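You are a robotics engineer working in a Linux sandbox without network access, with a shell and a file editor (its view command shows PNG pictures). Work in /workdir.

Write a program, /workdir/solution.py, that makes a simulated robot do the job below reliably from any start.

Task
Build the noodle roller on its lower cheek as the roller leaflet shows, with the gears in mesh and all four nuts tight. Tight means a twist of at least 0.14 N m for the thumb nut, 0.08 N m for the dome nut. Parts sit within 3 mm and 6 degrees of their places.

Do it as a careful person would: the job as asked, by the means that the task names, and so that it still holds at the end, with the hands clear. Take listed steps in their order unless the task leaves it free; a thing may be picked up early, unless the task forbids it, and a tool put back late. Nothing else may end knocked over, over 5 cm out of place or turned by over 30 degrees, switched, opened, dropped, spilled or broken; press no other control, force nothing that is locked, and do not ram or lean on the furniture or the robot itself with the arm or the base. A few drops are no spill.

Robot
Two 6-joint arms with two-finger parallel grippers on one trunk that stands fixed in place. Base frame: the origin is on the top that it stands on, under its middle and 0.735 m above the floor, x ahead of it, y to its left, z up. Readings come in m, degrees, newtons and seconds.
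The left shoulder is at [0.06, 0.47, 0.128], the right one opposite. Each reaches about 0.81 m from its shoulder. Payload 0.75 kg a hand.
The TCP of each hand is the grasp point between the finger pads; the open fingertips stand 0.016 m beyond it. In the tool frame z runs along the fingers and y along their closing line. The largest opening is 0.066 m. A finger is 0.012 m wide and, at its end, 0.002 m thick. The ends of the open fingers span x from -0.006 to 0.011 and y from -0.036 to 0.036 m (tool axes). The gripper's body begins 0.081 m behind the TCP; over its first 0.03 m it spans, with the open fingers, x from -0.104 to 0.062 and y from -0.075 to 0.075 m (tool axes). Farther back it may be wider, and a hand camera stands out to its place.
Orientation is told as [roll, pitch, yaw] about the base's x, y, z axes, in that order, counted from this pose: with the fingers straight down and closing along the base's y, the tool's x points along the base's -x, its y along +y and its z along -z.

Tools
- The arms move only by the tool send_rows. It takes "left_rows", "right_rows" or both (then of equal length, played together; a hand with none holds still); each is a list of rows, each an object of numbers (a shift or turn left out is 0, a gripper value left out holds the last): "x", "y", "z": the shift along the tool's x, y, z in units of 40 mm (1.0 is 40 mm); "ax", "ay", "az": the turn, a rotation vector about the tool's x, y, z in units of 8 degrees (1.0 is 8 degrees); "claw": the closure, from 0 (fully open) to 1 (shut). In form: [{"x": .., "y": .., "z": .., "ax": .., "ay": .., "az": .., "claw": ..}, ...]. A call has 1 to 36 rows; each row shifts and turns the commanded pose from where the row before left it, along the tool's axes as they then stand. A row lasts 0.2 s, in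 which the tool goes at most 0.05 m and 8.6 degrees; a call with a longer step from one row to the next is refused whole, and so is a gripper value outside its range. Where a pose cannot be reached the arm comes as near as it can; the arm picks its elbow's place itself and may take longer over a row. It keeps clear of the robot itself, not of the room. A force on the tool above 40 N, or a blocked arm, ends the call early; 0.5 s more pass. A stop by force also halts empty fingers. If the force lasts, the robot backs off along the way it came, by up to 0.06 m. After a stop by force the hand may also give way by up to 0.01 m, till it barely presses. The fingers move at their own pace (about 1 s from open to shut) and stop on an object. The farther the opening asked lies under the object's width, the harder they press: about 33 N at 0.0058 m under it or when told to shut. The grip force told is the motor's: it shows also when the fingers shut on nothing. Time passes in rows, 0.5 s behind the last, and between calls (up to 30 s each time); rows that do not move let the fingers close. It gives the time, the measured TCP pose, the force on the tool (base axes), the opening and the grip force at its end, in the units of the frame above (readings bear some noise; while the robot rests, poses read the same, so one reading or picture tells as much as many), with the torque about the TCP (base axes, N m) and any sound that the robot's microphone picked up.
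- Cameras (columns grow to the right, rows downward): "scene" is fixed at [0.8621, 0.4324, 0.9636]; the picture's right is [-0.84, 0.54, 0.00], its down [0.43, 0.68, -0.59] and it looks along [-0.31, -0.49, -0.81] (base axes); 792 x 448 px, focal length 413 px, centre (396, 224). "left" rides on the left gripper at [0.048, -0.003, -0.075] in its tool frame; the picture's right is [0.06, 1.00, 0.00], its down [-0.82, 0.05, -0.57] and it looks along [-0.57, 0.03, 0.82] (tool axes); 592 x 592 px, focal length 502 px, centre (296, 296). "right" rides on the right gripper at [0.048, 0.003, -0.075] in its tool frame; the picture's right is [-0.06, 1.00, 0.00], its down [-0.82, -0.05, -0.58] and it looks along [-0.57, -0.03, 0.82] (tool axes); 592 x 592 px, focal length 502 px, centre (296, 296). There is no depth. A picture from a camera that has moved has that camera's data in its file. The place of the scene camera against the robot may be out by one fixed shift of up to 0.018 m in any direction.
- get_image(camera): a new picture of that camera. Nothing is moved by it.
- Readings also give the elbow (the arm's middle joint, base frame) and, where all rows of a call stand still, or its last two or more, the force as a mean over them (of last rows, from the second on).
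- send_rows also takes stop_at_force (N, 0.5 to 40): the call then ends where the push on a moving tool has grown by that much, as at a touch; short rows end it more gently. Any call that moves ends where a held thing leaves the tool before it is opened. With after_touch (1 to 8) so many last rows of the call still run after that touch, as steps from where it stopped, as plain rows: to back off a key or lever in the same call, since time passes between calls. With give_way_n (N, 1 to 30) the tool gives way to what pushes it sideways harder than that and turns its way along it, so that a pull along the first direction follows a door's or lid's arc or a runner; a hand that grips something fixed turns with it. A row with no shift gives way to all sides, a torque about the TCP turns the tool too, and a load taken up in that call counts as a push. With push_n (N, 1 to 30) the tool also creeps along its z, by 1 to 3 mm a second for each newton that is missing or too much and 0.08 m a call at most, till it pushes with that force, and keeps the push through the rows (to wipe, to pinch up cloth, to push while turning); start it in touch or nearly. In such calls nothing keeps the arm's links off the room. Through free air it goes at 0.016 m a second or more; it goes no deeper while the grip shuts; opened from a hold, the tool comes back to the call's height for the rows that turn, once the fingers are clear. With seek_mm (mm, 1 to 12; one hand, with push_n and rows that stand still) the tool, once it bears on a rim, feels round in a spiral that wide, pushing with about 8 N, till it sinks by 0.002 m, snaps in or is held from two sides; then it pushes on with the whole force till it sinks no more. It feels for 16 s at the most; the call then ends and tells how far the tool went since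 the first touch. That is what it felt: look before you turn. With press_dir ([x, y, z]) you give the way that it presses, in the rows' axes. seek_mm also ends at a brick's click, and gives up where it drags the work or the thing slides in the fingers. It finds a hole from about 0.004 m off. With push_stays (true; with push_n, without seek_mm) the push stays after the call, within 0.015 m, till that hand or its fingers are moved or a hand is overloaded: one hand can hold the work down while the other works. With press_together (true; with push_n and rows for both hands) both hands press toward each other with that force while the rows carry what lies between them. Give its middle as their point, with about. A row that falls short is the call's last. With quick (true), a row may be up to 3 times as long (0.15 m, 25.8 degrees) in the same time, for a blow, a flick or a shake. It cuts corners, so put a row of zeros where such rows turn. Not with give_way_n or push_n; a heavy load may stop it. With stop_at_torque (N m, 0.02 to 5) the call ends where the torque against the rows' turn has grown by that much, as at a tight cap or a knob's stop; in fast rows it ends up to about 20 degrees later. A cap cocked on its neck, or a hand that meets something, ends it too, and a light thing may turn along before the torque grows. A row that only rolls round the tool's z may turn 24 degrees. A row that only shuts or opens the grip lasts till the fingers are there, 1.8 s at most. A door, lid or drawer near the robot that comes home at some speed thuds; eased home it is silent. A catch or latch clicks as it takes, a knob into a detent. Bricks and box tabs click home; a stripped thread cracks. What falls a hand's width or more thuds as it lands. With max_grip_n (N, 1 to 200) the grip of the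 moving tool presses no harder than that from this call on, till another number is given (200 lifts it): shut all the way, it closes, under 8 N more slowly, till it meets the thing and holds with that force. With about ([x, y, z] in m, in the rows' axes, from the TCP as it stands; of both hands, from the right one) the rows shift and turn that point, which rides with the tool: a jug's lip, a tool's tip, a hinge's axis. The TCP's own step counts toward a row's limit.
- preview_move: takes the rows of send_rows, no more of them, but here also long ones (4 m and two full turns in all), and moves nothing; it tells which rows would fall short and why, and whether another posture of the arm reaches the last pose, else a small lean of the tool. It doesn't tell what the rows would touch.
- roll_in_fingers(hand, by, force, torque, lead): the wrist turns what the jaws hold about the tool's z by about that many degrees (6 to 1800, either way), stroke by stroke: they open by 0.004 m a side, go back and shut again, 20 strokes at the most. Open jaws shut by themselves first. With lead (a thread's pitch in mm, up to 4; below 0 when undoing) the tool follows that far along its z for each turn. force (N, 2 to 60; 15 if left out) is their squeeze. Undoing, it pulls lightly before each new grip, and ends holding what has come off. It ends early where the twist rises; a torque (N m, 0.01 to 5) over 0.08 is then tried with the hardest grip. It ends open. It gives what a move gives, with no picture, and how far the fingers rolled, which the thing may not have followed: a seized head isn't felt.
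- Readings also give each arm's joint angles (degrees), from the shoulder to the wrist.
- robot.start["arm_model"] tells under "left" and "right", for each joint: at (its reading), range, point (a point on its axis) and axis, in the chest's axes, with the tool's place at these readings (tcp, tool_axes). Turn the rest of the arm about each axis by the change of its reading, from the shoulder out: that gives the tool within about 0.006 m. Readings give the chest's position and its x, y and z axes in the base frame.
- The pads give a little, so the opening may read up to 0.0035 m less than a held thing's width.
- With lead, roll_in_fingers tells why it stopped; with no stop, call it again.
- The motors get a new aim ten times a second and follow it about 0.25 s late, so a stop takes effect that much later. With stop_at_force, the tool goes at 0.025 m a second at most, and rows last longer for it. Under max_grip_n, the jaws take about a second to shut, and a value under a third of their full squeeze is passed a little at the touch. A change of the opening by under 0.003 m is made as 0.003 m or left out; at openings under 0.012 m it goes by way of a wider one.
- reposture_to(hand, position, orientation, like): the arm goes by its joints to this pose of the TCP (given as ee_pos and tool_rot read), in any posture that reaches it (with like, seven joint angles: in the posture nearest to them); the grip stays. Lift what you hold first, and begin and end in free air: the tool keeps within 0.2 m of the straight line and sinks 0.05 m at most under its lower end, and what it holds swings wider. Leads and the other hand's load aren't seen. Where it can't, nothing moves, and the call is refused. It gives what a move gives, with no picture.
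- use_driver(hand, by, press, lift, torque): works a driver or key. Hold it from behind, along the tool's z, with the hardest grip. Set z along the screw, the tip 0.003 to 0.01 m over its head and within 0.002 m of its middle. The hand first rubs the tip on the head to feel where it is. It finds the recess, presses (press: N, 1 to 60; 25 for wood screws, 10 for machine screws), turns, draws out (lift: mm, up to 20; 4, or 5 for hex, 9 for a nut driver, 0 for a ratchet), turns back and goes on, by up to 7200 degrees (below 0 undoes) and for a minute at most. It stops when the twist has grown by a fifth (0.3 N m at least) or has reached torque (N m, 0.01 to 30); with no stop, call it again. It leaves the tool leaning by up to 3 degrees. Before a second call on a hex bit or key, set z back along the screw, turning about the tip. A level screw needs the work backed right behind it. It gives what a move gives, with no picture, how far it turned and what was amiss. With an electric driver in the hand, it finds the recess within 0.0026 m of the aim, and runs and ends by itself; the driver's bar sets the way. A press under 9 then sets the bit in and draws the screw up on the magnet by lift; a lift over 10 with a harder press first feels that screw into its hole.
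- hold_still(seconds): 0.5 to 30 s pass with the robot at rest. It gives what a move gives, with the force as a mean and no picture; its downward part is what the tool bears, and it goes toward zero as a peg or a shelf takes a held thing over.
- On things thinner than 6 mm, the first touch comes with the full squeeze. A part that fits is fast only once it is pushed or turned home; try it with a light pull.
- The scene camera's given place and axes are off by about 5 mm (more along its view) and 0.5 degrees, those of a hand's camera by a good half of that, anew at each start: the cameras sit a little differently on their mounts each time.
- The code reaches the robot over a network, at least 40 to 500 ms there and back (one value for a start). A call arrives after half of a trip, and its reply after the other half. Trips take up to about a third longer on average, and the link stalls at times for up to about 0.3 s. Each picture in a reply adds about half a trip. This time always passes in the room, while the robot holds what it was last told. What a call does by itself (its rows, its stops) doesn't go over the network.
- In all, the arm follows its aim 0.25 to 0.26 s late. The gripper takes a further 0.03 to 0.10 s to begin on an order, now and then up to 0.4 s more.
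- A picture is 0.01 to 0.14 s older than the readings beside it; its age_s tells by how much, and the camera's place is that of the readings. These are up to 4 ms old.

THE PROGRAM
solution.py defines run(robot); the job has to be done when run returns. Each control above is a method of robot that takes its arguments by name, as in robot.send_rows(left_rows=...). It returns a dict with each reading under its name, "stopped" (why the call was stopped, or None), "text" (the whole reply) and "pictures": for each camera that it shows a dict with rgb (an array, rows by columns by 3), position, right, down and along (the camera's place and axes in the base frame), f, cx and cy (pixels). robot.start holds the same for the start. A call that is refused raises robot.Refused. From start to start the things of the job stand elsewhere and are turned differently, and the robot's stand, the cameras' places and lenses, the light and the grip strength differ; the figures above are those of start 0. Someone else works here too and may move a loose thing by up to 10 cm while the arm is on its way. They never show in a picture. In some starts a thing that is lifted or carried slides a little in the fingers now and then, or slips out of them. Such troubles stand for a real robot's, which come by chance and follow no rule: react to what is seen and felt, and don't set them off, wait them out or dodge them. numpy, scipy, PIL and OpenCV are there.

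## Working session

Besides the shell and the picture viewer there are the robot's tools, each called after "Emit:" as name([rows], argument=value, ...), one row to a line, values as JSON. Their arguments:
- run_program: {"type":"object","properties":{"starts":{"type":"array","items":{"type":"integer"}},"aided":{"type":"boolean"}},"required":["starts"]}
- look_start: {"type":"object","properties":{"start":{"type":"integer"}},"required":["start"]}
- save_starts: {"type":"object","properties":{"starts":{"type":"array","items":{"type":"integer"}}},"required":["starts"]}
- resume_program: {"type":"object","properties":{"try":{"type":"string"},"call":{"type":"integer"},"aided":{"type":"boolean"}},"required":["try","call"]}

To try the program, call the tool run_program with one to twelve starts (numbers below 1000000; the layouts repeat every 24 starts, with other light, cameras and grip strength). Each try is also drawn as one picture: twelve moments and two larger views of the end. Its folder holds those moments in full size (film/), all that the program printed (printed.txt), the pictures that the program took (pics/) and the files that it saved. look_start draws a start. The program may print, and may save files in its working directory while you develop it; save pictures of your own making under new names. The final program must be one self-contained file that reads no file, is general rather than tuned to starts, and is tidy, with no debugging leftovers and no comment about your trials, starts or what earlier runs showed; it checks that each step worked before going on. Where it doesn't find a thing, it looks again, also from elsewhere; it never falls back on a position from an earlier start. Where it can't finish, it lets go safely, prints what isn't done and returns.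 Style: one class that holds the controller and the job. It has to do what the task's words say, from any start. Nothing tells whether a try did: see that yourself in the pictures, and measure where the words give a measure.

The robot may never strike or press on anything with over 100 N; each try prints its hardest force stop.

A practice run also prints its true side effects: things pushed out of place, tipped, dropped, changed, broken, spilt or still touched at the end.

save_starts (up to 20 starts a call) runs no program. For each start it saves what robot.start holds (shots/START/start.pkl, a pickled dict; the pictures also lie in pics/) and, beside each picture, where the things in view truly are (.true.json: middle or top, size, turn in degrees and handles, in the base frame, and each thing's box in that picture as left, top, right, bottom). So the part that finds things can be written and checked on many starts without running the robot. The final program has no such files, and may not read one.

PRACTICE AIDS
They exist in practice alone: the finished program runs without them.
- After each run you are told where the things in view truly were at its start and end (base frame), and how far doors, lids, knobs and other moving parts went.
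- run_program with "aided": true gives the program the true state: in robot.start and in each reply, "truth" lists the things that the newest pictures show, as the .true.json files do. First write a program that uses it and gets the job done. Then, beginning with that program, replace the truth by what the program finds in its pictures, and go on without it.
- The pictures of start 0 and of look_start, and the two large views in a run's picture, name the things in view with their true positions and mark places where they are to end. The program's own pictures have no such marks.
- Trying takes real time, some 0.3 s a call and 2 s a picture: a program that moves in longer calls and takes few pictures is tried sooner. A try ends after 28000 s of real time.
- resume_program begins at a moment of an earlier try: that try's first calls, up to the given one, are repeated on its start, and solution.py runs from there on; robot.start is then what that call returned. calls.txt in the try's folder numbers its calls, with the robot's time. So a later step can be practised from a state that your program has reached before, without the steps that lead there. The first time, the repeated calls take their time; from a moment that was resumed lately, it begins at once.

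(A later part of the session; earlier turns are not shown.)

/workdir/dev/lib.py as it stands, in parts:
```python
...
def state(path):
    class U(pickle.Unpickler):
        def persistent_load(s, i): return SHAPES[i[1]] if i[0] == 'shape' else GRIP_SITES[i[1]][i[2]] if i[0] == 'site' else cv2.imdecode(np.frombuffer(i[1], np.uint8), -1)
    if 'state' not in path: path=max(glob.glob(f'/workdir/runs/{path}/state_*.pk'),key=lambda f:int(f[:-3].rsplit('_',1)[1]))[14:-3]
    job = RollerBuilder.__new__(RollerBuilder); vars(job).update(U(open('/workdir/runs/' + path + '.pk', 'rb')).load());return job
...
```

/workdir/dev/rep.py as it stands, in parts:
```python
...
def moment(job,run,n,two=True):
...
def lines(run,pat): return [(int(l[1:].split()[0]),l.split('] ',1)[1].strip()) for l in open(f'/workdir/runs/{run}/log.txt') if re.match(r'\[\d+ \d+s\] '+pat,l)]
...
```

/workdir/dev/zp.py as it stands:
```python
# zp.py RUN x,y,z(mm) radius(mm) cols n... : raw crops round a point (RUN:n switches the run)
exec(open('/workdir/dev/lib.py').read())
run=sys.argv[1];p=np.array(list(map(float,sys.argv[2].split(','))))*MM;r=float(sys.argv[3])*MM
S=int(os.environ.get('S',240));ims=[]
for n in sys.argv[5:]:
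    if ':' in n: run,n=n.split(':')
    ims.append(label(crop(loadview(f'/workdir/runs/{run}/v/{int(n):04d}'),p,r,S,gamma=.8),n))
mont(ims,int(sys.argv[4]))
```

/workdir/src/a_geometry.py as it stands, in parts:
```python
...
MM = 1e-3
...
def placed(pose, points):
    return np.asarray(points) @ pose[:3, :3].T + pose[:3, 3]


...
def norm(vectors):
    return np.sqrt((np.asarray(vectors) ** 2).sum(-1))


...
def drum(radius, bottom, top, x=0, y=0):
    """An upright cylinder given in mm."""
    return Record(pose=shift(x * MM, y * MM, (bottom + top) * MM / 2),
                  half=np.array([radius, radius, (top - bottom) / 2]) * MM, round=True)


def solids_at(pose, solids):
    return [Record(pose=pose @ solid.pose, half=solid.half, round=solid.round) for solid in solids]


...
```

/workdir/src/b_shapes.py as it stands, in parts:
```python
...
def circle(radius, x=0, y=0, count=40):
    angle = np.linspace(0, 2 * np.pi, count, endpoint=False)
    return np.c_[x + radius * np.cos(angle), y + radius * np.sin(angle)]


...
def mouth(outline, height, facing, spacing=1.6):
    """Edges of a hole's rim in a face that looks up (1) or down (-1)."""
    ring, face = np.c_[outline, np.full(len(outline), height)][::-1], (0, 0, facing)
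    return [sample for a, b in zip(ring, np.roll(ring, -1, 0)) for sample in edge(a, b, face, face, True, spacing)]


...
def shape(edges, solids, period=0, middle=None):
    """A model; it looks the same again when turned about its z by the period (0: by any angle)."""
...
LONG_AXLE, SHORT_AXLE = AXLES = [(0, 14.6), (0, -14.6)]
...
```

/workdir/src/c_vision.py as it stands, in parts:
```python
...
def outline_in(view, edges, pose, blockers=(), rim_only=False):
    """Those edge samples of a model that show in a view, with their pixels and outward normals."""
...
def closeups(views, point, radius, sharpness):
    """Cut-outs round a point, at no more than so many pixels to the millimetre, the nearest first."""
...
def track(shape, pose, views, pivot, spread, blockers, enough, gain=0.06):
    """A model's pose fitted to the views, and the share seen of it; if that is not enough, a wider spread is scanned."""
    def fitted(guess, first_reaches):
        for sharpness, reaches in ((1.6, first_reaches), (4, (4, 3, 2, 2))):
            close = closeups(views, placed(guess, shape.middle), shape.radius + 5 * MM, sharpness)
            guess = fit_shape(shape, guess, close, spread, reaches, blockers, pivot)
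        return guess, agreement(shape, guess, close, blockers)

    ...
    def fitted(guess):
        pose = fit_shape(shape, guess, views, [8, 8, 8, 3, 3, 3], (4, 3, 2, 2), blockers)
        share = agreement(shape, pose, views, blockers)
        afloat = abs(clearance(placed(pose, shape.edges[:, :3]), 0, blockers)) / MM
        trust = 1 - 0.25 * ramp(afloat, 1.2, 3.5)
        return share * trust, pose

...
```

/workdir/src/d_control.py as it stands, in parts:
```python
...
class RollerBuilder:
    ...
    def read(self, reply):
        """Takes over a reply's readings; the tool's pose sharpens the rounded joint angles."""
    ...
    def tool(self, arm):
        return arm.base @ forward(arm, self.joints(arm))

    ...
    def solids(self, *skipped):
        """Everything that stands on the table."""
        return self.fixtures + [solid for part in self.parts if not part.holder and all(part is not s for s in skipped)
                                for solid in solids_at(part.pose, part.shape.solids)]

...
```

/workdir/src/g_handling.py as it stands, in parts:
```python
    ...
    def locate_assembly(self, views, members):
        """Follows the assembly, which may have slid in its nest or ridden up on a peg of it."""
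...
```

```bash
cd /workdir && grep -nE 'TROUBLE|seated|on mate|pick|CHECK|confirm|detect' runs/024_start56/log.txt | cut -c1-170 | sed -n 12,50p; cat dev/lib.py dev/rep.py | cut -c1-260; ls runs/024_start45/v | tail -8
```

```text
12:[92 142s] detect crank 0.77 [138. 120.  21.]
14:[92 142s] CHECK bush
15:[97 173s] pick bush right L-39 c3  [ 0.02 -0.15  0.02] 0.89
22:[118 200s] seated bush [ 0.17  0.32 -0.2 ] yaw 0.0
23:[118 200s] CHECK bush
24:[122 222s] pick bush right L-17 c17  [0.29 0.15 0.03] 0.79
31:[145 256s] seated bush [ 0.33  0.27 -0.07] yaw 0.0
32:[145 256s] CHECK short roller
33:[149 267s] pick short roller right L30 c5  [-0.01 -0.15  0.02] 0.81
50:[187 319s] seated short roller [ 0.22  0.58 -0.06] yaw -6.2
51:[187 319s] CHECK long roller
52:[191 327s] pick long roller right L45 c7  [-0.06  0.13  0.  ] 0.73
59:[213 356s] seated long roller [-1.25  0.86 -3.12] yaw -1.0
60:[213 356s] CHECK sleeve
61:[218 372s] pick sleeve right L45 c8  [-0.01 -0.52  0.02] 0.78
72:[244 408s] seated sleeve [-0.59 -0.25  0.42] yaw 0.5
73:[244 408s] CHECK sleeve
74:[249 423s] pick sleeve right L54 c12  [-0.   -0.36  0.01] 0.79
86:[278 466s] seated sleeve [ 0.42 -0.28  0.34] yaw 0.5
87:[278 466s] CHECK sleeve
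88:[284 486s] pick sleeve right L45 c4  [ 0.09 -0.41  0.02] 0.74
101:[311 519s] seated sleeve [-0.41 -0.3   0.44] yaw 0.1
102:[311 519s] CHECK upper cheek
103:[316 535s] pick gear right L-54 c10 stage [-0.2   0.29  0.1 ] 0.89
106:[343 582s] confirm gear [ 1.23 -0.8  -0.18  0.13 -0.05 -0.09] 0.84
107:[348 595s] pick upper cheek left L-24 c11  [0.09 0.19 0.02] 0.84
118:[376 630s] seated upper cheek [ 0.27  0.07 -0.42] yaw -0.2
119:[376 630s] CHECK bush
120:[382 640s] pick bush right L-27 c3  [ 0.4  -0.16  0.03] 0.83
128:[401 664s] seated bush [0.2  0.13 0.04] yaw -0.4
129:[401 664s] CHECK bush
130:[405 673s] pick bush right L-50 c6  [0.36 0.89 0.07] 0.82
142:[435 712s] seated bush [ 0.11  0.17 -0.03] yaw 0.1
143:[435 712s] CHECK thumb nut
144:[441 726s] pick thumb nut left L36 c3  [ 0.42 -0.37 -0.01] 0.52
150:[461 750s] seated thumb nut [ 0.27 -0.06  7.78] yaw 0.0
151:[461 750s] CHECK screw
288:[659 1162s] CHECK thumb nut
289:[665 1175s] pick thumb nut left L-12 c1  [ 0.53 -0.16  0.01] 0.54
import glob,pickle,json,sys,time,os
_t=''.join(open(_f).read() for _f in sorted(glob.glob('/workdir/src/*.py')));open('/workdir/tmp/all.py','w').write(_t);exec(compile(_t,'/workdir/tmp/all.py','exec'))
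np.set_printoptions(linewidth=200,suppress=True,precision=2)
def dots(im,px,col=(255,0,0),sc=1,o=(0,0),r=10):
    for u in px: cv2.circle(im,tuple((((u-o+.5)*sc-.5)*16).astype(int).tolist()),r,col,-1,16,4)
def mont(ims,cols,out='/workdir/tmp/a.jpg'):
    H=max(i.shape[0] for i in ims);W=max(i.shape[1] for i in ims);g=np.zeros((-(-len(ims)//cols)*H,cols*W,3),np.uint8)
    for k,i in enumerate(ims): g[k//cols*H:k//cols*H+i.shape[0],k%cols*W:k%cols*W+i.shape[1]]=i
    cv2.imwrite(out,g)
def label(im,t,y=12): cv2.putText(im,t,(2,y),0,.4,(0,0,0),3);cv2.putText(im,t,(2,y),0,.4,(0,255,255),1);return im
def truth(s):
    th=json.load(open(f'/workdir/shots/{s%24}/pics/000_scene.true.json'))['things'];T={t['name']:t for t in th}
    uc=np.array(T['upper cheek']['centre']);d=uc-T['short roller']['centre'];B=spin('z',heading(d)-heading(np.array([-3.5,555])));o=uc-placed(B,[.061,.2645,0])
    return shift(o[0],o[1])@B,th
def loadview(n):
    n=n.rsplit('.',1)[0] if n.endswith(('.pk','.jpg')) else n
    v=Record(**pickle.load(open(n+'.pk','rb')));v.rgb=cv2.imread(n+'.jpg')[...,::-1].copy();v.free=cv2.imdecode(v.free,0);v.name=n;v.movers=[];v.blockers=getattr(v,"blockers",[]);return v
def calls(run):
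    f=open(run+'/calls.pk','rb');L=[]
    while True:
        try: L.append(pickle.load(f))
        except Exception: return L
def bgr(v): return v.rgb[...,::-1].copy()
def overlay(v,items,im=None,col=(255,0,0),sc=1,o=(0,0),r=9):
    im=bgr(v) if im is None else im
    for e,p in items: dots(im,outline_in(v,SHAPES[e].edges if isinstance(e,str) else e,p).pixels,col,sc,o,r)
    return im
def LOG(*a,quiet=None):
    if a: print(*a)
def DIFF(pivot, a, b): return untwist(inverse(pivot) @ a @ inverse(b) @ pivot) * np.repeat([57.3, 1e3], 3)
def offline(run,relocate=True,upto=None):
    L=calls(run);st=dict(L[0][2]);s=int(run.rsplit('start',1)[1])
    V=[loadview(f) for f in sorted(glob.glob(run+'/v/*.pk'))[:upto]]
    st['pictures']={h:dict(right=[1,0,0],down=[0,1,0],along=[0,0,1],position=[0,0,0]) for h in HANDS}
    job=RollerBuilder(Record(start=st));job.base=V[0].base;job.fixtures+=V[0].fixtures;job.truth=st.get('truth');job.leaflet=V[0].fixtures[0]
    for k,p in KIT_PLACES: job.add(k,shift(*np.array(p)*MM))
    for v in V:
        a=job.arms[v.arm.hand];v.saved=v.arm
        for k in('offsets','base','mount','first_mount'):
            if hasattr(v.arm,k): setattr(a,k,getattr(v.arm,k))
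        v.arm=a
    job.views=V
    for v in V: v.pose=v.arm.base@forward(v.arm,v.told+v.arm.offsets)@v.arm.mount
    if relocate:
        if '/009_' in run or '/010_' in run:
            S=pickle.load(open(f'/workdir/shots/{s}/start.pkl','rb'));j0=RollerBuilder(Record(start=S))
            for h,a in job.arms.items():
                ms=np.array([locate_mount(v,j0.arms[h].mount) for v in V[:28] if v.arm is a]);a.first_mount=np.median(ms,0);a.mdev=norm(ms[:,:3,3]-a.first_mount[:3,3])*1e3
            for v in V: job.sight(v,1.5)
            for a in job.arms.values(): job.calibrate(a)
        for v in V: job.sight(v,.5)
        for a in job.arms.values(): job.calibrate(a);a.misfit=norm(job.misfit[:-12].reshape(-1,6))
    return job

def cached(run):
    f=run+'/cache.pk'
    if not os.path.exists(f):
        job=offline(run);pickle.dump(({h:{k:getattr(a,k) for k in('offsets','base','mount','first_mount')} for h,a in job.arms.items()},[v.pose for v in job.views]),open(f,'wb'));return job
    job=offline(run,False);A,P=pickle.load(open(f,'rb'))
    for h in A: vars(job.arms[h]).update(A[h])
    for v,p in zip(job.views,P): v.pose=p
    return job
def trueK(job,th=None):
    T=[t for t in job.truth if t['name'] in('upper cheek','short roller','long roller')];P=np.array([t['centre'][:2] for t in T])
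    Q=np.array([{'u':(61,265),'s':(60,-290),'l':(60,-210)}[t['name'][0]] for t in T])*MM
    p,q=(P-P.mean(0))@[1,1j],(Q-Q.mean(0))@[1,1j]
    return shift(*Q.mean(0))@spin('z',np.angle((q*p.conj()).sum(),deg=True))@shift(*-P.mean(0))
def crop(v,p,r,size=220,items=(),gamma=1):
    c=project(v,p);R=r*v.focal/norm(p-v.pose[:3,3]);sc=size/2/R;o=c-R
    im=cv2.warpAffine(bgr(v),np.array([[sc,0,(.5-o[0])*sc-.5],[0,sc,(.5-o[1])*sc-.5]]),(size,size),flags=cv2.INTER_CUBIC)
    im=(255*(im/255)**gamma).astype(np.uint8)
    return overlay(v,items,im,(0,0,255),sc,o,6)
def leads(r):
    "per call: (hand, told before, told after, cmd, previous row cmd)"
    L=calls(r);job=offline(r,False,1);X=[]
    for name,k,o in L[1:]:
        if name=='get_image': continue
        b={h:a.told for h,a in job.arms.items()};job.read(o)
        for h,a in job.arms.items():
            if name=='reposture_to' and k['hand']==h: a.aim=frame(Rotation.from_euler('xyz',k['orientation'],degrees=True).as_matrix()*(-1,1,-1),k['position']);a.ok=1
            for w in k.get(h+'_rows',[]): p=a.aim;a.aim=a.aim@twist(np.r_[np.radians([8*w.get(n,0) for n in('ax','ay','az')]),[.04*w.get(n,0) for n in 'xyz']])
            if 'x' in k.get(h+'_rows',[{}])[0] and hasattr(a,'ok'): X.append(Record(h=h,q0=b[h],q=a.told,c=backward(a,a.aim),c0=backward(a,p),n=len(k[h+'_rows']),g=jacobian(a,a.told,(0,0,-.1))[5],a=a))
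    return X
def state(path):
    class U(pickle.Unpickler):
        def persistent_load(s, i): return SHAPES[i[1]] if i[0] == 'shape' else GRIP_SITES[i[1]][i[2]] if i[0] == 'site' else cv2.imdecode(np.frombuffer(i[1], np.uint8), -1)
    if 'state' not in path: path=max(glob.glob(f'/workdir/runs/{path}/state_*.pk'),key=lambda f:int(f[:-3].rsplit('_',1)[1]))[14:-3]
    job = RollerBuilder.__new__(RollerBuilder); vars(job).update(U(open('/workdir/runs/' + path + '.pk', 'rb')).load());return job
def layout(s):
    D=pickle.load(open(f'/workdir/lay/{s}.pk','rb'));job=RollerBuilder(Record(start=pickle.load(open(f'/workdir/shots/{s}/start.pkl','rb'))))
    for h,a in job.arms.items(): vars(a).update(D['arms'][h]);a.told=PARKED.copy()
    for k,p in D['parts']: job.add(k,p)
    job.leaflet,job.base=D['leaflet'],D['base'];job.fixtures.append(job.leaflet)
    for a in job.arms.values(): a.posts=[job.viewpoint(a,ASSEMBLY_MIDDLE,-SIDE[a.hand]*w,62,d) for w,d in POSTS]
    return job
def aims(run,n):
    "commanded poses (base frame) of each row of call n"
    L=calls('/workdir/runs/'+run);A={}
    for i,(name,k,o) in enumerate(L[:n+1]):
        if name=='reposture_to': A[k['hand']]=frame(Rotation.from_euler('xyz',k['orientation'],degrees=True).as_matrix()*(-1,1,-1),k['position'])
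        for h in A:
            out=[]
            for w in k.get(h+'_rows',[]): A[h]=A[h]@twist(np.r_[np.radians([8*w.get(c,0) for c in('ax','ay','az')]),[.04*w.get(c,0) for c in 'xyz']]);out.append(A[h])
            if i==n and out: return np.array(out)
def surveyed(run):
    "first checkpoint with its survey views"
    f=min(glob.glob(f'/workdir/runs/{run}/state_*.pk'),key=lambda f:int(f[:-3].rsplit('_',1)[1]));job=state(f[14:-3]);n=int(f[:-3].rsplit('_',1)[1])
    job.views=[loadview(f) for f in sorted(glob.glob(f'/workdir/runs/{run}/v/*.pk')) if int(f[-7:-3])<=n]
    for v in job.views: a=v.arm=job.arms[v.arm.hand];v.pose=a.base@forward(a,v.told+a.offsets)@a.mount
    return job
def at(run,n):
    "job from the last checkpoint before call n, with the arms at call n"
    S=sorted(int(f[:-3].rsplit('_',1)[1]) for f in glob.glob(f'/workdir/runs/{run}/state_*'));job=state(f'{run}/state_{max(s for s in S if s<=n)}')
    job.L=calls('/workdir/runs/'+run);job.read(next(c[2] for c in job.L[n::-1] if c[0]!='get_image'));return job
# helpers to replay logged inspections
exec(open('/workdir/dev/lib.py').read())
import re
def moment(job,run,n,two=True):
    "job with the parts as they were when picture n was taken; returns views"
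    V=[loadview(f'/workdir/runs/{run}/v/{k:04d}') for k in ((n-1,n) if two else (n,))];job.parts=[]
    for v in V:
        a=job.arms[v.arm.hand];a.told,a.width=v.told,v.arm.width;v.arm=a;a.held=None
    arm=V[0].arm
    for d in V[0].parts:
        p=Record(**d);p.shape=SHAPES[p.kind];p.holder=arm if d['held'] else None;job.parts.append(p)
        if p.holder:
            arm.held=p;p.pose=job.tool(arm)@p.grip
        if 'grip' in d: p.site=min(GRIP_SITES[p.kind],key=lambda s:norm(placed(p.grip,s.centre)-FINGERTIP))
    c=job.parts[0];job.assembly=c.pose@inverse(c.home)
    return arm,V
def lines(run,pat): return [(int(l[1:].split()[0]),l.split('] ',1)[1].strip()) for l in open(f'/workdir/runs/{run}/log.txt') if re.match(r'\[\d+ \d+s\] '+pat,l)]
def in_work(job,arm,kind):
    C=[p for p in job.parts if p.kind==kind and hasattr(p,'grip')];T=job.tool(arm)
    p=min([p for p in C if p.home is None] or C,key=lambda p:norm((p.pose-T)[:3,3]))
    p.seat=min((s for s in SEATS if s.kind==kind),key=lambda s:norm((s.pose-p.pose)[:3,3]*(1,1,.3)))
    p.mate=min(job.fitted(p.seat.mate), key=lambda mate: norm((mate.home - p.seat.pose)[:3, 3]));return p
0778.jpg
0778.pk
0781.jpg
0781.pk
0784.jpg
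0784.pk
0788.jpg
0788.pk
```

```bash
cd /workdir && sed -n 23,60p runs/024_start56/log.txt | cut -c1-200; ls runs/024_start56/v | grep jpg | sed -n 30,70p | tr '\n' ' '; S=200 python3 dev/zp.py 024_start56 0,14.6,25 45 6 135 136 144 145 172 173 176 177 186 187 202 203 2>&1 | tail -3
```

```text
[118 200s] CHECK bush
[122 222s] pick bush right L-17 c17  [0.29 0.15 0.03] 0.79
[130 230s] grip bush [ 0.19 -1.12 -0.   -0.28  0.04  0.59] 0.86 0.0239
[135 242s] grip bush [ 0.23 -0.19 -0.    0.02 -0.03 -0.02] 0.87 0.0239
[135 242s] see [ 0.04 -0.05 -0.    0.22 -0.   -0.27] 0.91 A [-0.07 -0.07  0.02 -0.36  0.97 -0.53] O [-0.29  0.19 -0.56] M [ 0.18 -0.31]
[139 248s]  low 8 0 0.0 [0.96 1.2  8.91]
[140 252s]  low 2 2 1.3 [-0.32 -0.07  0.46]
[145 256s] see [-0.46 -0.13 -0.    0.33 -0.   -0.5 ] 0.85 A [-0.08 -0.07 -0.05 -0.17  1.19 -0.37] O [-0.19  0.42 -0.49] M [ 0.15 -0.26]
[145 256s] seated bush [ 0.33  0.27 -0.07] yaw 0.0
[145 256s] CHECK short roller
[149 267s] pick short roller right L30 c5  [-0.01 -0.15  0.02] 0.81
[157 274s] grip short roller [ 0.51  1.73 -0.14  0.03 -0.22  0.58] 0.80 0.0112
[161 281s] grip short roller [-0.09  0.69 -0.58  0.12 -0.03  0.49] 0.78 0.0112
[161 281s] see [ 0.09 -0.26  0.03  0.03  0.07 -0.3 ] 0.80 A [-0.1  -0.09 -0.05 -0.42  0.62 -0.17] O [-0.76  0.15 -0.11] M [-0.04  0.14]
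[167 291s]  low 8 0 0.0 [ 1.62  1.95 10.91]
[168 292s]  low 8 0 0.0 [ 2.34  3.3  11.02]
[169 296s]  low 2 2 1.3 [ 1.12  1.59 11.08]
[170 299s]  low 2 4 1.3 [ 0.78  0.93 10.85]
[173 301s] grip short roller [-0.43 -1.95 -3.97 -1.95  0.02  3.11] 0.80 0.011
[173 301s] see [-0.03 -0.25 -0.94 -0.07  0.04 -0.39] 0.81 A [-0.1  -0.05  0.25  0.63  0.05 -0.39] O [-0.39  0.09 -0.35] M [0.2  0.08]
[176 304s] grip short roller [ 0.1   0.27  0.18  0.07 -0.03  0.31] 0.82 0.011
[176 304s] see [-0.06 -0.36  0.68 -0.07  0.02 -0.24] 0.81 A [-0.08 -0.06  0.22  0.5   0.13 -0.23] O [-0.56  0.19 -0.14] M [0.21 0.08]
[179 309s]  low 8 0 0.0 [ 1.48  2.07 13.94]
[180 312s]  low 2 2 1.3 [ 0.44 -0.02  9.49]
[181 314s]  low 8 0 0.0 [ 0.52 -0.71  1.76]
[182 315s]  low 8 0 0.0 [ 0.56 -0.33  0.02]
[187 319s] see [ 0.07 -0.47 -2.17  0.   -0.01 -0.  ] 0.81 A [-0.14 -0.06  0.17  0.56 -0.31 -0.36] O [-0.69 -0.06  0.13] M [-0.04  0.03]
[187 319s] seated short roller [ 0.22  0.58 -0.06] yaw -6.2
[187 319s] CHECK long roller
[191 327s] pick long roller right L45 c7  [-0.06  0.13  0.  ] 0.73
[198 334s] grip long roller [-0.42  0.86 -0.87  0.82 -0.    0.37] 0.74 0.011
[202 343s] grip long roller [ 0.46  0.28  0.53  0.13 -0.    0.67] 0.78 0.011
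[202 343s] see [-0.06 -0.22  0.98 -0.08 -0.06 -0.53] 0.77 A [-0.08 -0.07  0.33  0.52  0.53 -0.29] O [-0.65  0.7  -0.09] M [ 0.01 -0.01]
[207 351s]  low 8 0 0.0 [-0.01  1.    6.97]
[208 353s]  low 8 0 0.0 [-0.23  0.92  0.71]
[213 356s] see [-0.05  0.01 -0.05 -0.04  0.   -0.21] 0.85 A [-0.07 -0.31  0.27  0.46  0.6  -0.22] O [-0.55  0.79  0.27] M [ 0.01 -0.  ]
[213 356s] seated long roller [-1.25  0.86 -3.12] yaw -1.0
[213 356s] CHECK sleeve
0103.jpg 0106.jpg 0107.jpg 0117.jpg 0118.jpg 0122.jpg 0130.jpg 0134.jpg 0135.jpg 0144.jpg 0145.jpg 0149.jpg 0157.jpg 0160.jpg 0161.jpg 0172.jpg 0173.jpg 0175.jpg 0176.jpg 0186.jpg 0187.jpg 0191.jpg 0198.jpg 0201.jpg 0202.jpg 0212.jpg 0213.jpg 0218.jpg 0224.jpg 0227.jpg 0228.jpg 0243.jpg 0244.jpg 0249.jpg 0256.jpg 0260.jpg 0261.jpg 0277.jpg 0278.jpg 0284.jpg 0292.jpg                           ~~~~~~~~^^^^^^^^^^^^^^^^^^^^^^^^^^^^^^^^^^^^^^^
  File "<string>", line 17, in loadview
FileNotFoundError: [Errno 2] No such file or directory: '/workdir/runs/024_start56/v/0136.pk'
```

```bash
cd /workdir && S=200 python3 dev/zp.py 024_start56 0,8,25 45 6 144 145 160 161 172 173 175 176 186 187 201 202 2>&1 | tail -3; sed -n '/^def agreement/,/^def /p;/^def track/,/^def /p;/^def closeups/,/^def /p;/^def search(/,/^def /p;/^def in_sight/,/^def /p;/^def varied/,/^def /p' src/c_vision.py
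```

```text
def in_sight(view, points, blockers=()):
    seen = sample(view.free, project(view, points), cv2.INTER_NEAREST) > 0
    seen[seen] = ~hidden(points[seen], view.pose[:3, 3], [*blockers, *view.blockers])
    return seen


def mask_fingers(view, mount, opening):
def closeups(views, point, radius, sharpness):
    """Cut-outs round a point, at no more than so many pixels to the millimetre, the nearest first."""
    found = []
    for view in sorted(views, key=lambda view: norm(point - view.pose[:3, 3])):
        depth = placed(inverse(view.pose), point)[2]
        if depth < 0.03:
            continue
        middle, half = project(view, point), 1.2 * radius * view.focal / depth + 8
        (left, top), (right, bottom) = np.clip([middle - half, middle + half], 0, view.free.shape[::-1]).astype(int)
        free = view.free[top:bottom, left:right]
        if min(free.shape) < 16 or free.sum() < 0.15 * min(4 * half ** 2, view.free.size):
            continue
        zoom = min(1.0, sharpness * depth / MM / view.focal)
        rgb, free = (cv2.resize(image, None, fx=zoom, fy=zoom, interpolation=cv2.INTER_AREA)
                     for image in (view.rgb[top:bottom, left:right], free))
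        found.append(Record(rgb=rgb, free=free, pose=view.pose, focal=view.focal * zoom,
                            centre=(view.centre - (left, top) + 0.5) * zoom - 0.5,
                            movers=view.movers, blockers=view.blockers))
        found[-1].light = light(found[-1])
    return found


def varied(views, point, count):
def varied(views, point, count):
    """So many views of a point that are near to it and differ in their direction."""
    chosen = []

    def worth(view):
        ray = view.pose[:3, 3] - point
        novelty = min([norm(unit(ray) - unit(other.pose[:3, 3] - point)) for other in chosen], default=1)
        return np.sqrt(novelty) / norm(ray)

    while len(chosen) < min(count, len(views)):
        chosen.append(max(views, key=worth))
    return chosen


def fit_bodies(bodies, freedoms, views, reaches, blockers):
def agreement(shape, pose, views, blockers=()):
    """The share of a part's outline that the close-ups confirm."""
    solids, confirmed, total = solids_at(pose, shape.solids) + list(blockers), 0.0, 15.0
    for view in views:
        outline = outline_in(view, shape.edges, pose, solids)
        offsets, strength = snap(view.light, outline, 3)
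        confirmed += outline.lengths @ (np.exp(-(offsets / 1.2) ** 2) * np.clip(strength / 0.15 - 0.1, 0, 1))
        total += outline.lengths.sum()
    return confirmed / total


def true_phase(pose, views, blockers):
def track(shape, pose, views, pivot, spread, blockers, enough, gain=0.06):
    """A model's pose fitted to the views, and the share seen of it; if that is not enough, a wider spread is scanned."""
    def fitted(guess, first_reaches):
        for sharpness, reaches in ((1.6, first_reaches), (4, (4, 3, 2, 2))):
            close = closeups(views, placed(guess, shape.middle), shape.radius + 5 * MM, sharpness)
            guess = fit_shape(shape, guess, close, spread, reaches, blockers, pivot)
        return guess, agreement(shape, guess, close, blockers)

    fits, spread = [fitted(pose, (6, 5, 4, 3))], np.array(spread)
    if fits[0][1] < enough:
        wider = (fitted(guess, (4, 3, 3)) for guess in scan(shape, pose, views, pivot, 3 * spread * (spread >= 1), blockers))
        fits += [fit for fit in wider if fit[1] > fits[0][1] + gain]
    return max(fits, key=lambda fit: fit[1])


def search(shape, attitudes, views, place, reach, blockers, grounds):
def search(shape, attitudes, views, place, reach, blockers, grounds):
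    """The pose of a part that rests near a place, in one of these attitudes on one of these heights, and its share seen."""
    views = varied([view for view in views if in_sight(view, place[None] + (0, 0, 8 * MM), blockers)[0]], place, 5)
    coarse, half = closeups(views[:4], place, shape.radius + reach, 1.4), int(1.4 * reach / MM) + 12
    if not coarse:
        return None, 0.0
    windows = [edge_windows(view, half) for view in coarse]
    steps = np.arange(-reach, reach + MM, 1.5 * MM)
    shifts = np.stack(grid(steps, steps, grounds - np.mean(grounds)), 1)
    cells = [np.clip(np.round(project(view, place + shifts) - project(view, place)), -half, half).astype(int) + half
             for view in coarse]
    guesses, near = [], [solid for solid in blockers if distances(place, solid) < 1.5 * reach]
    for attitude in attitudes:
        pose = resting(shape, attitude, (*place[:2], np.mean(grounds)))
        score = np.zeros(len(shifts))
        for view, window, cell in zip(coarse, windows, cells):
            outline = outline_in(view, shape.edges, pose, solids_at(pose, shape.solids[:4]))
            columns, rows = np.round(outline.pixels).astype(int).T
            seen = window[np.round(heading(outline.normals) / 22.5).astype(int) % 8, rows, columns]
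            score += np.tensordot(outline.lengths.astype(np.float32), seen, 1)[cell[:, 1], cell[:, 0]]
        for solid in near:
            score *= distances(placed(pose, shape.middle) + shifts, solid) > 2 * MM
        guesses.append((score.max(), shift(*shifts[score.argmax()]) @ pose))
    guesses = [pose for _, pose in sorted(guesses, key=lambda guess: -guess[0])]
    tilts = [round(float(tilt_of(pose))) for pose in guesses]
    guesses = [pose for rank, pose in enumerate(guesses) if tilts[:rank].count(tilts[rank]) < 2][:14]
    guesses = [fit_shape(shape, pose, coarse, [10, 10, 10, 3, 3, 3], (4, 3, 3, 2)) for pose in guesses]
    guesses.sort(key=lambda pose: -agreement(shape, pose, coarse, blockers))
    return best_fit(shape, guesses[:3], closeups(views, place, shape.radius + reach, 1.6), blockers)


def search_standing(shape, views, place, reach, blockers, ground):
```

View /workdir/tmp/a.jpg

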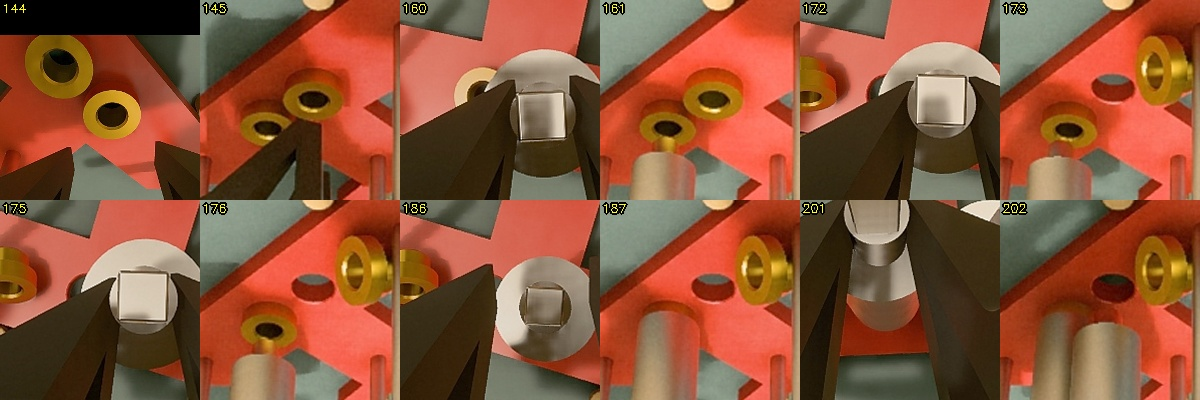

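```bash
cd /workdir && cat > tmp/bv.py <<'E'
exec(open('/workdir/dev/rep.py').read())
HOLE=shape(mouth(circle(9.77,count=24),9,1),[drum(1,0,1)])
for run in sys.argv[1:]:
    job=state(run)
    L=lines(run,'grip (short|long) roller');S={n for n,_ in lines(run,'see')}
    out=[]
    for n,l in L:
        if n not in S: continue
        try: arm,V=moment(job,run,n)
        except Exception as e: continue
        p=arm.held
        if p is None: continue
        members=job.fitted();job.locate_assembly(V,members);p.pose=job.tool(arm)@p.grip
        axle=SHORT_AXLE if 'short' in p.kind else LONG_AXLE
        b=min(job.fitted('bush'),key=lambda b:norm(b.home[:2,3]-np.array(axle)*MM))
        bl=job.solids(b)+solids_at(p.pose,p.shape.solids)
        pose,sh=track(b.shape,b.pose,V,b.pose,[.3,.3,.01,.7,.7,.5],bl,0)
        close=closeups(V,placed(b.pose,b.shape.middle),b.shape.radius+5*MM,4)
        tot=sum(outline_in(v,b.shape.edges,pose,bl+solids_at(pose,b.shape.solids)).lengths.sum() for v in close)
        out.append('%d%s %.2f/%d'%(n,p.kind[0],sh,tot))
    print(run,' '.join(out),flush=True)
E
export OMP_NUM_THREADS=1; (timeout 550 python3 tmp/bv.py $(ls runs | grep 024_) 2>&1 | grep -v ASSEMBLY | head -30) & (timeout 550 python3 tmp/bv.py $(ls runs | grep 023_) 2>&1 | grep -v ASSEMBLY| head -30); wait
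```

```text
023_start25 
023_start27 157s 0.81/316 160s 0.84/238 186l 0.83/343
023_start29 
023_start31 169s 0.80/197 199l 0.83/262
023_start33 159s 0.75/253 162s 0.81/275 188l 0.72/237 199l 0.69/263
023_start35 167s 0.76/305 192l 0.72/283
023_start36 157s 0.81/189 180l 0.82/203
023_start38 157s 0.85/192 179l 0.82/208
023_start39 165s 0.73/318 193l 0.81/212
023_start40 164s 0.82/182 192l 0.85/203 202l 0.78/205 205l 0.78/239 208l 0.78/288
023_start41 194s 0.88/185 197s 0.86/190 207s 0.82/190 210s 0.84/193 237l 0.82/216 248l 0.83/224
023_start42 161s 0.62/357 168s 0.73/222 198l 0.76/149
024_start43 154s 0.76/321 183l 0.85/208
024_start44 156s 0.77/186 181l 0.82/211
024_start45 157s 0.85/209 160s 0.85/195 190l 0.81/204 203l 0.75/315
024_start46 151s 0.81/199 154s 0.80/191 179l 0.70/221 189l 0.47/219 192l 0.80/170 195l 0.74/232 198l 0.75/235 238l 0.80/219 241l 0.78/228
024_start47 153s 0.83/205 156s 0.85/214 183l 0.80/176
024_start48 189s 0.79/198 211l 0.85/218
024_start50 166s 0.80/200 176s 0.76/197 204l 0.79/207
024_start52 208s 0.86/187 211s 0.81/192 237l 0.84/203
024_start54 157s 0.81/196 160s 0.87/267 163s 0.88/210 190l 0.80/281
024_start56 161s 0.81/193 173s 0.81/183 176s 0.84/192 202l 0.21/214
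024_start58 163s 0.72/235 187l 0.68/249
024_start61 155s 0.81/305 177l 0.82/271
```

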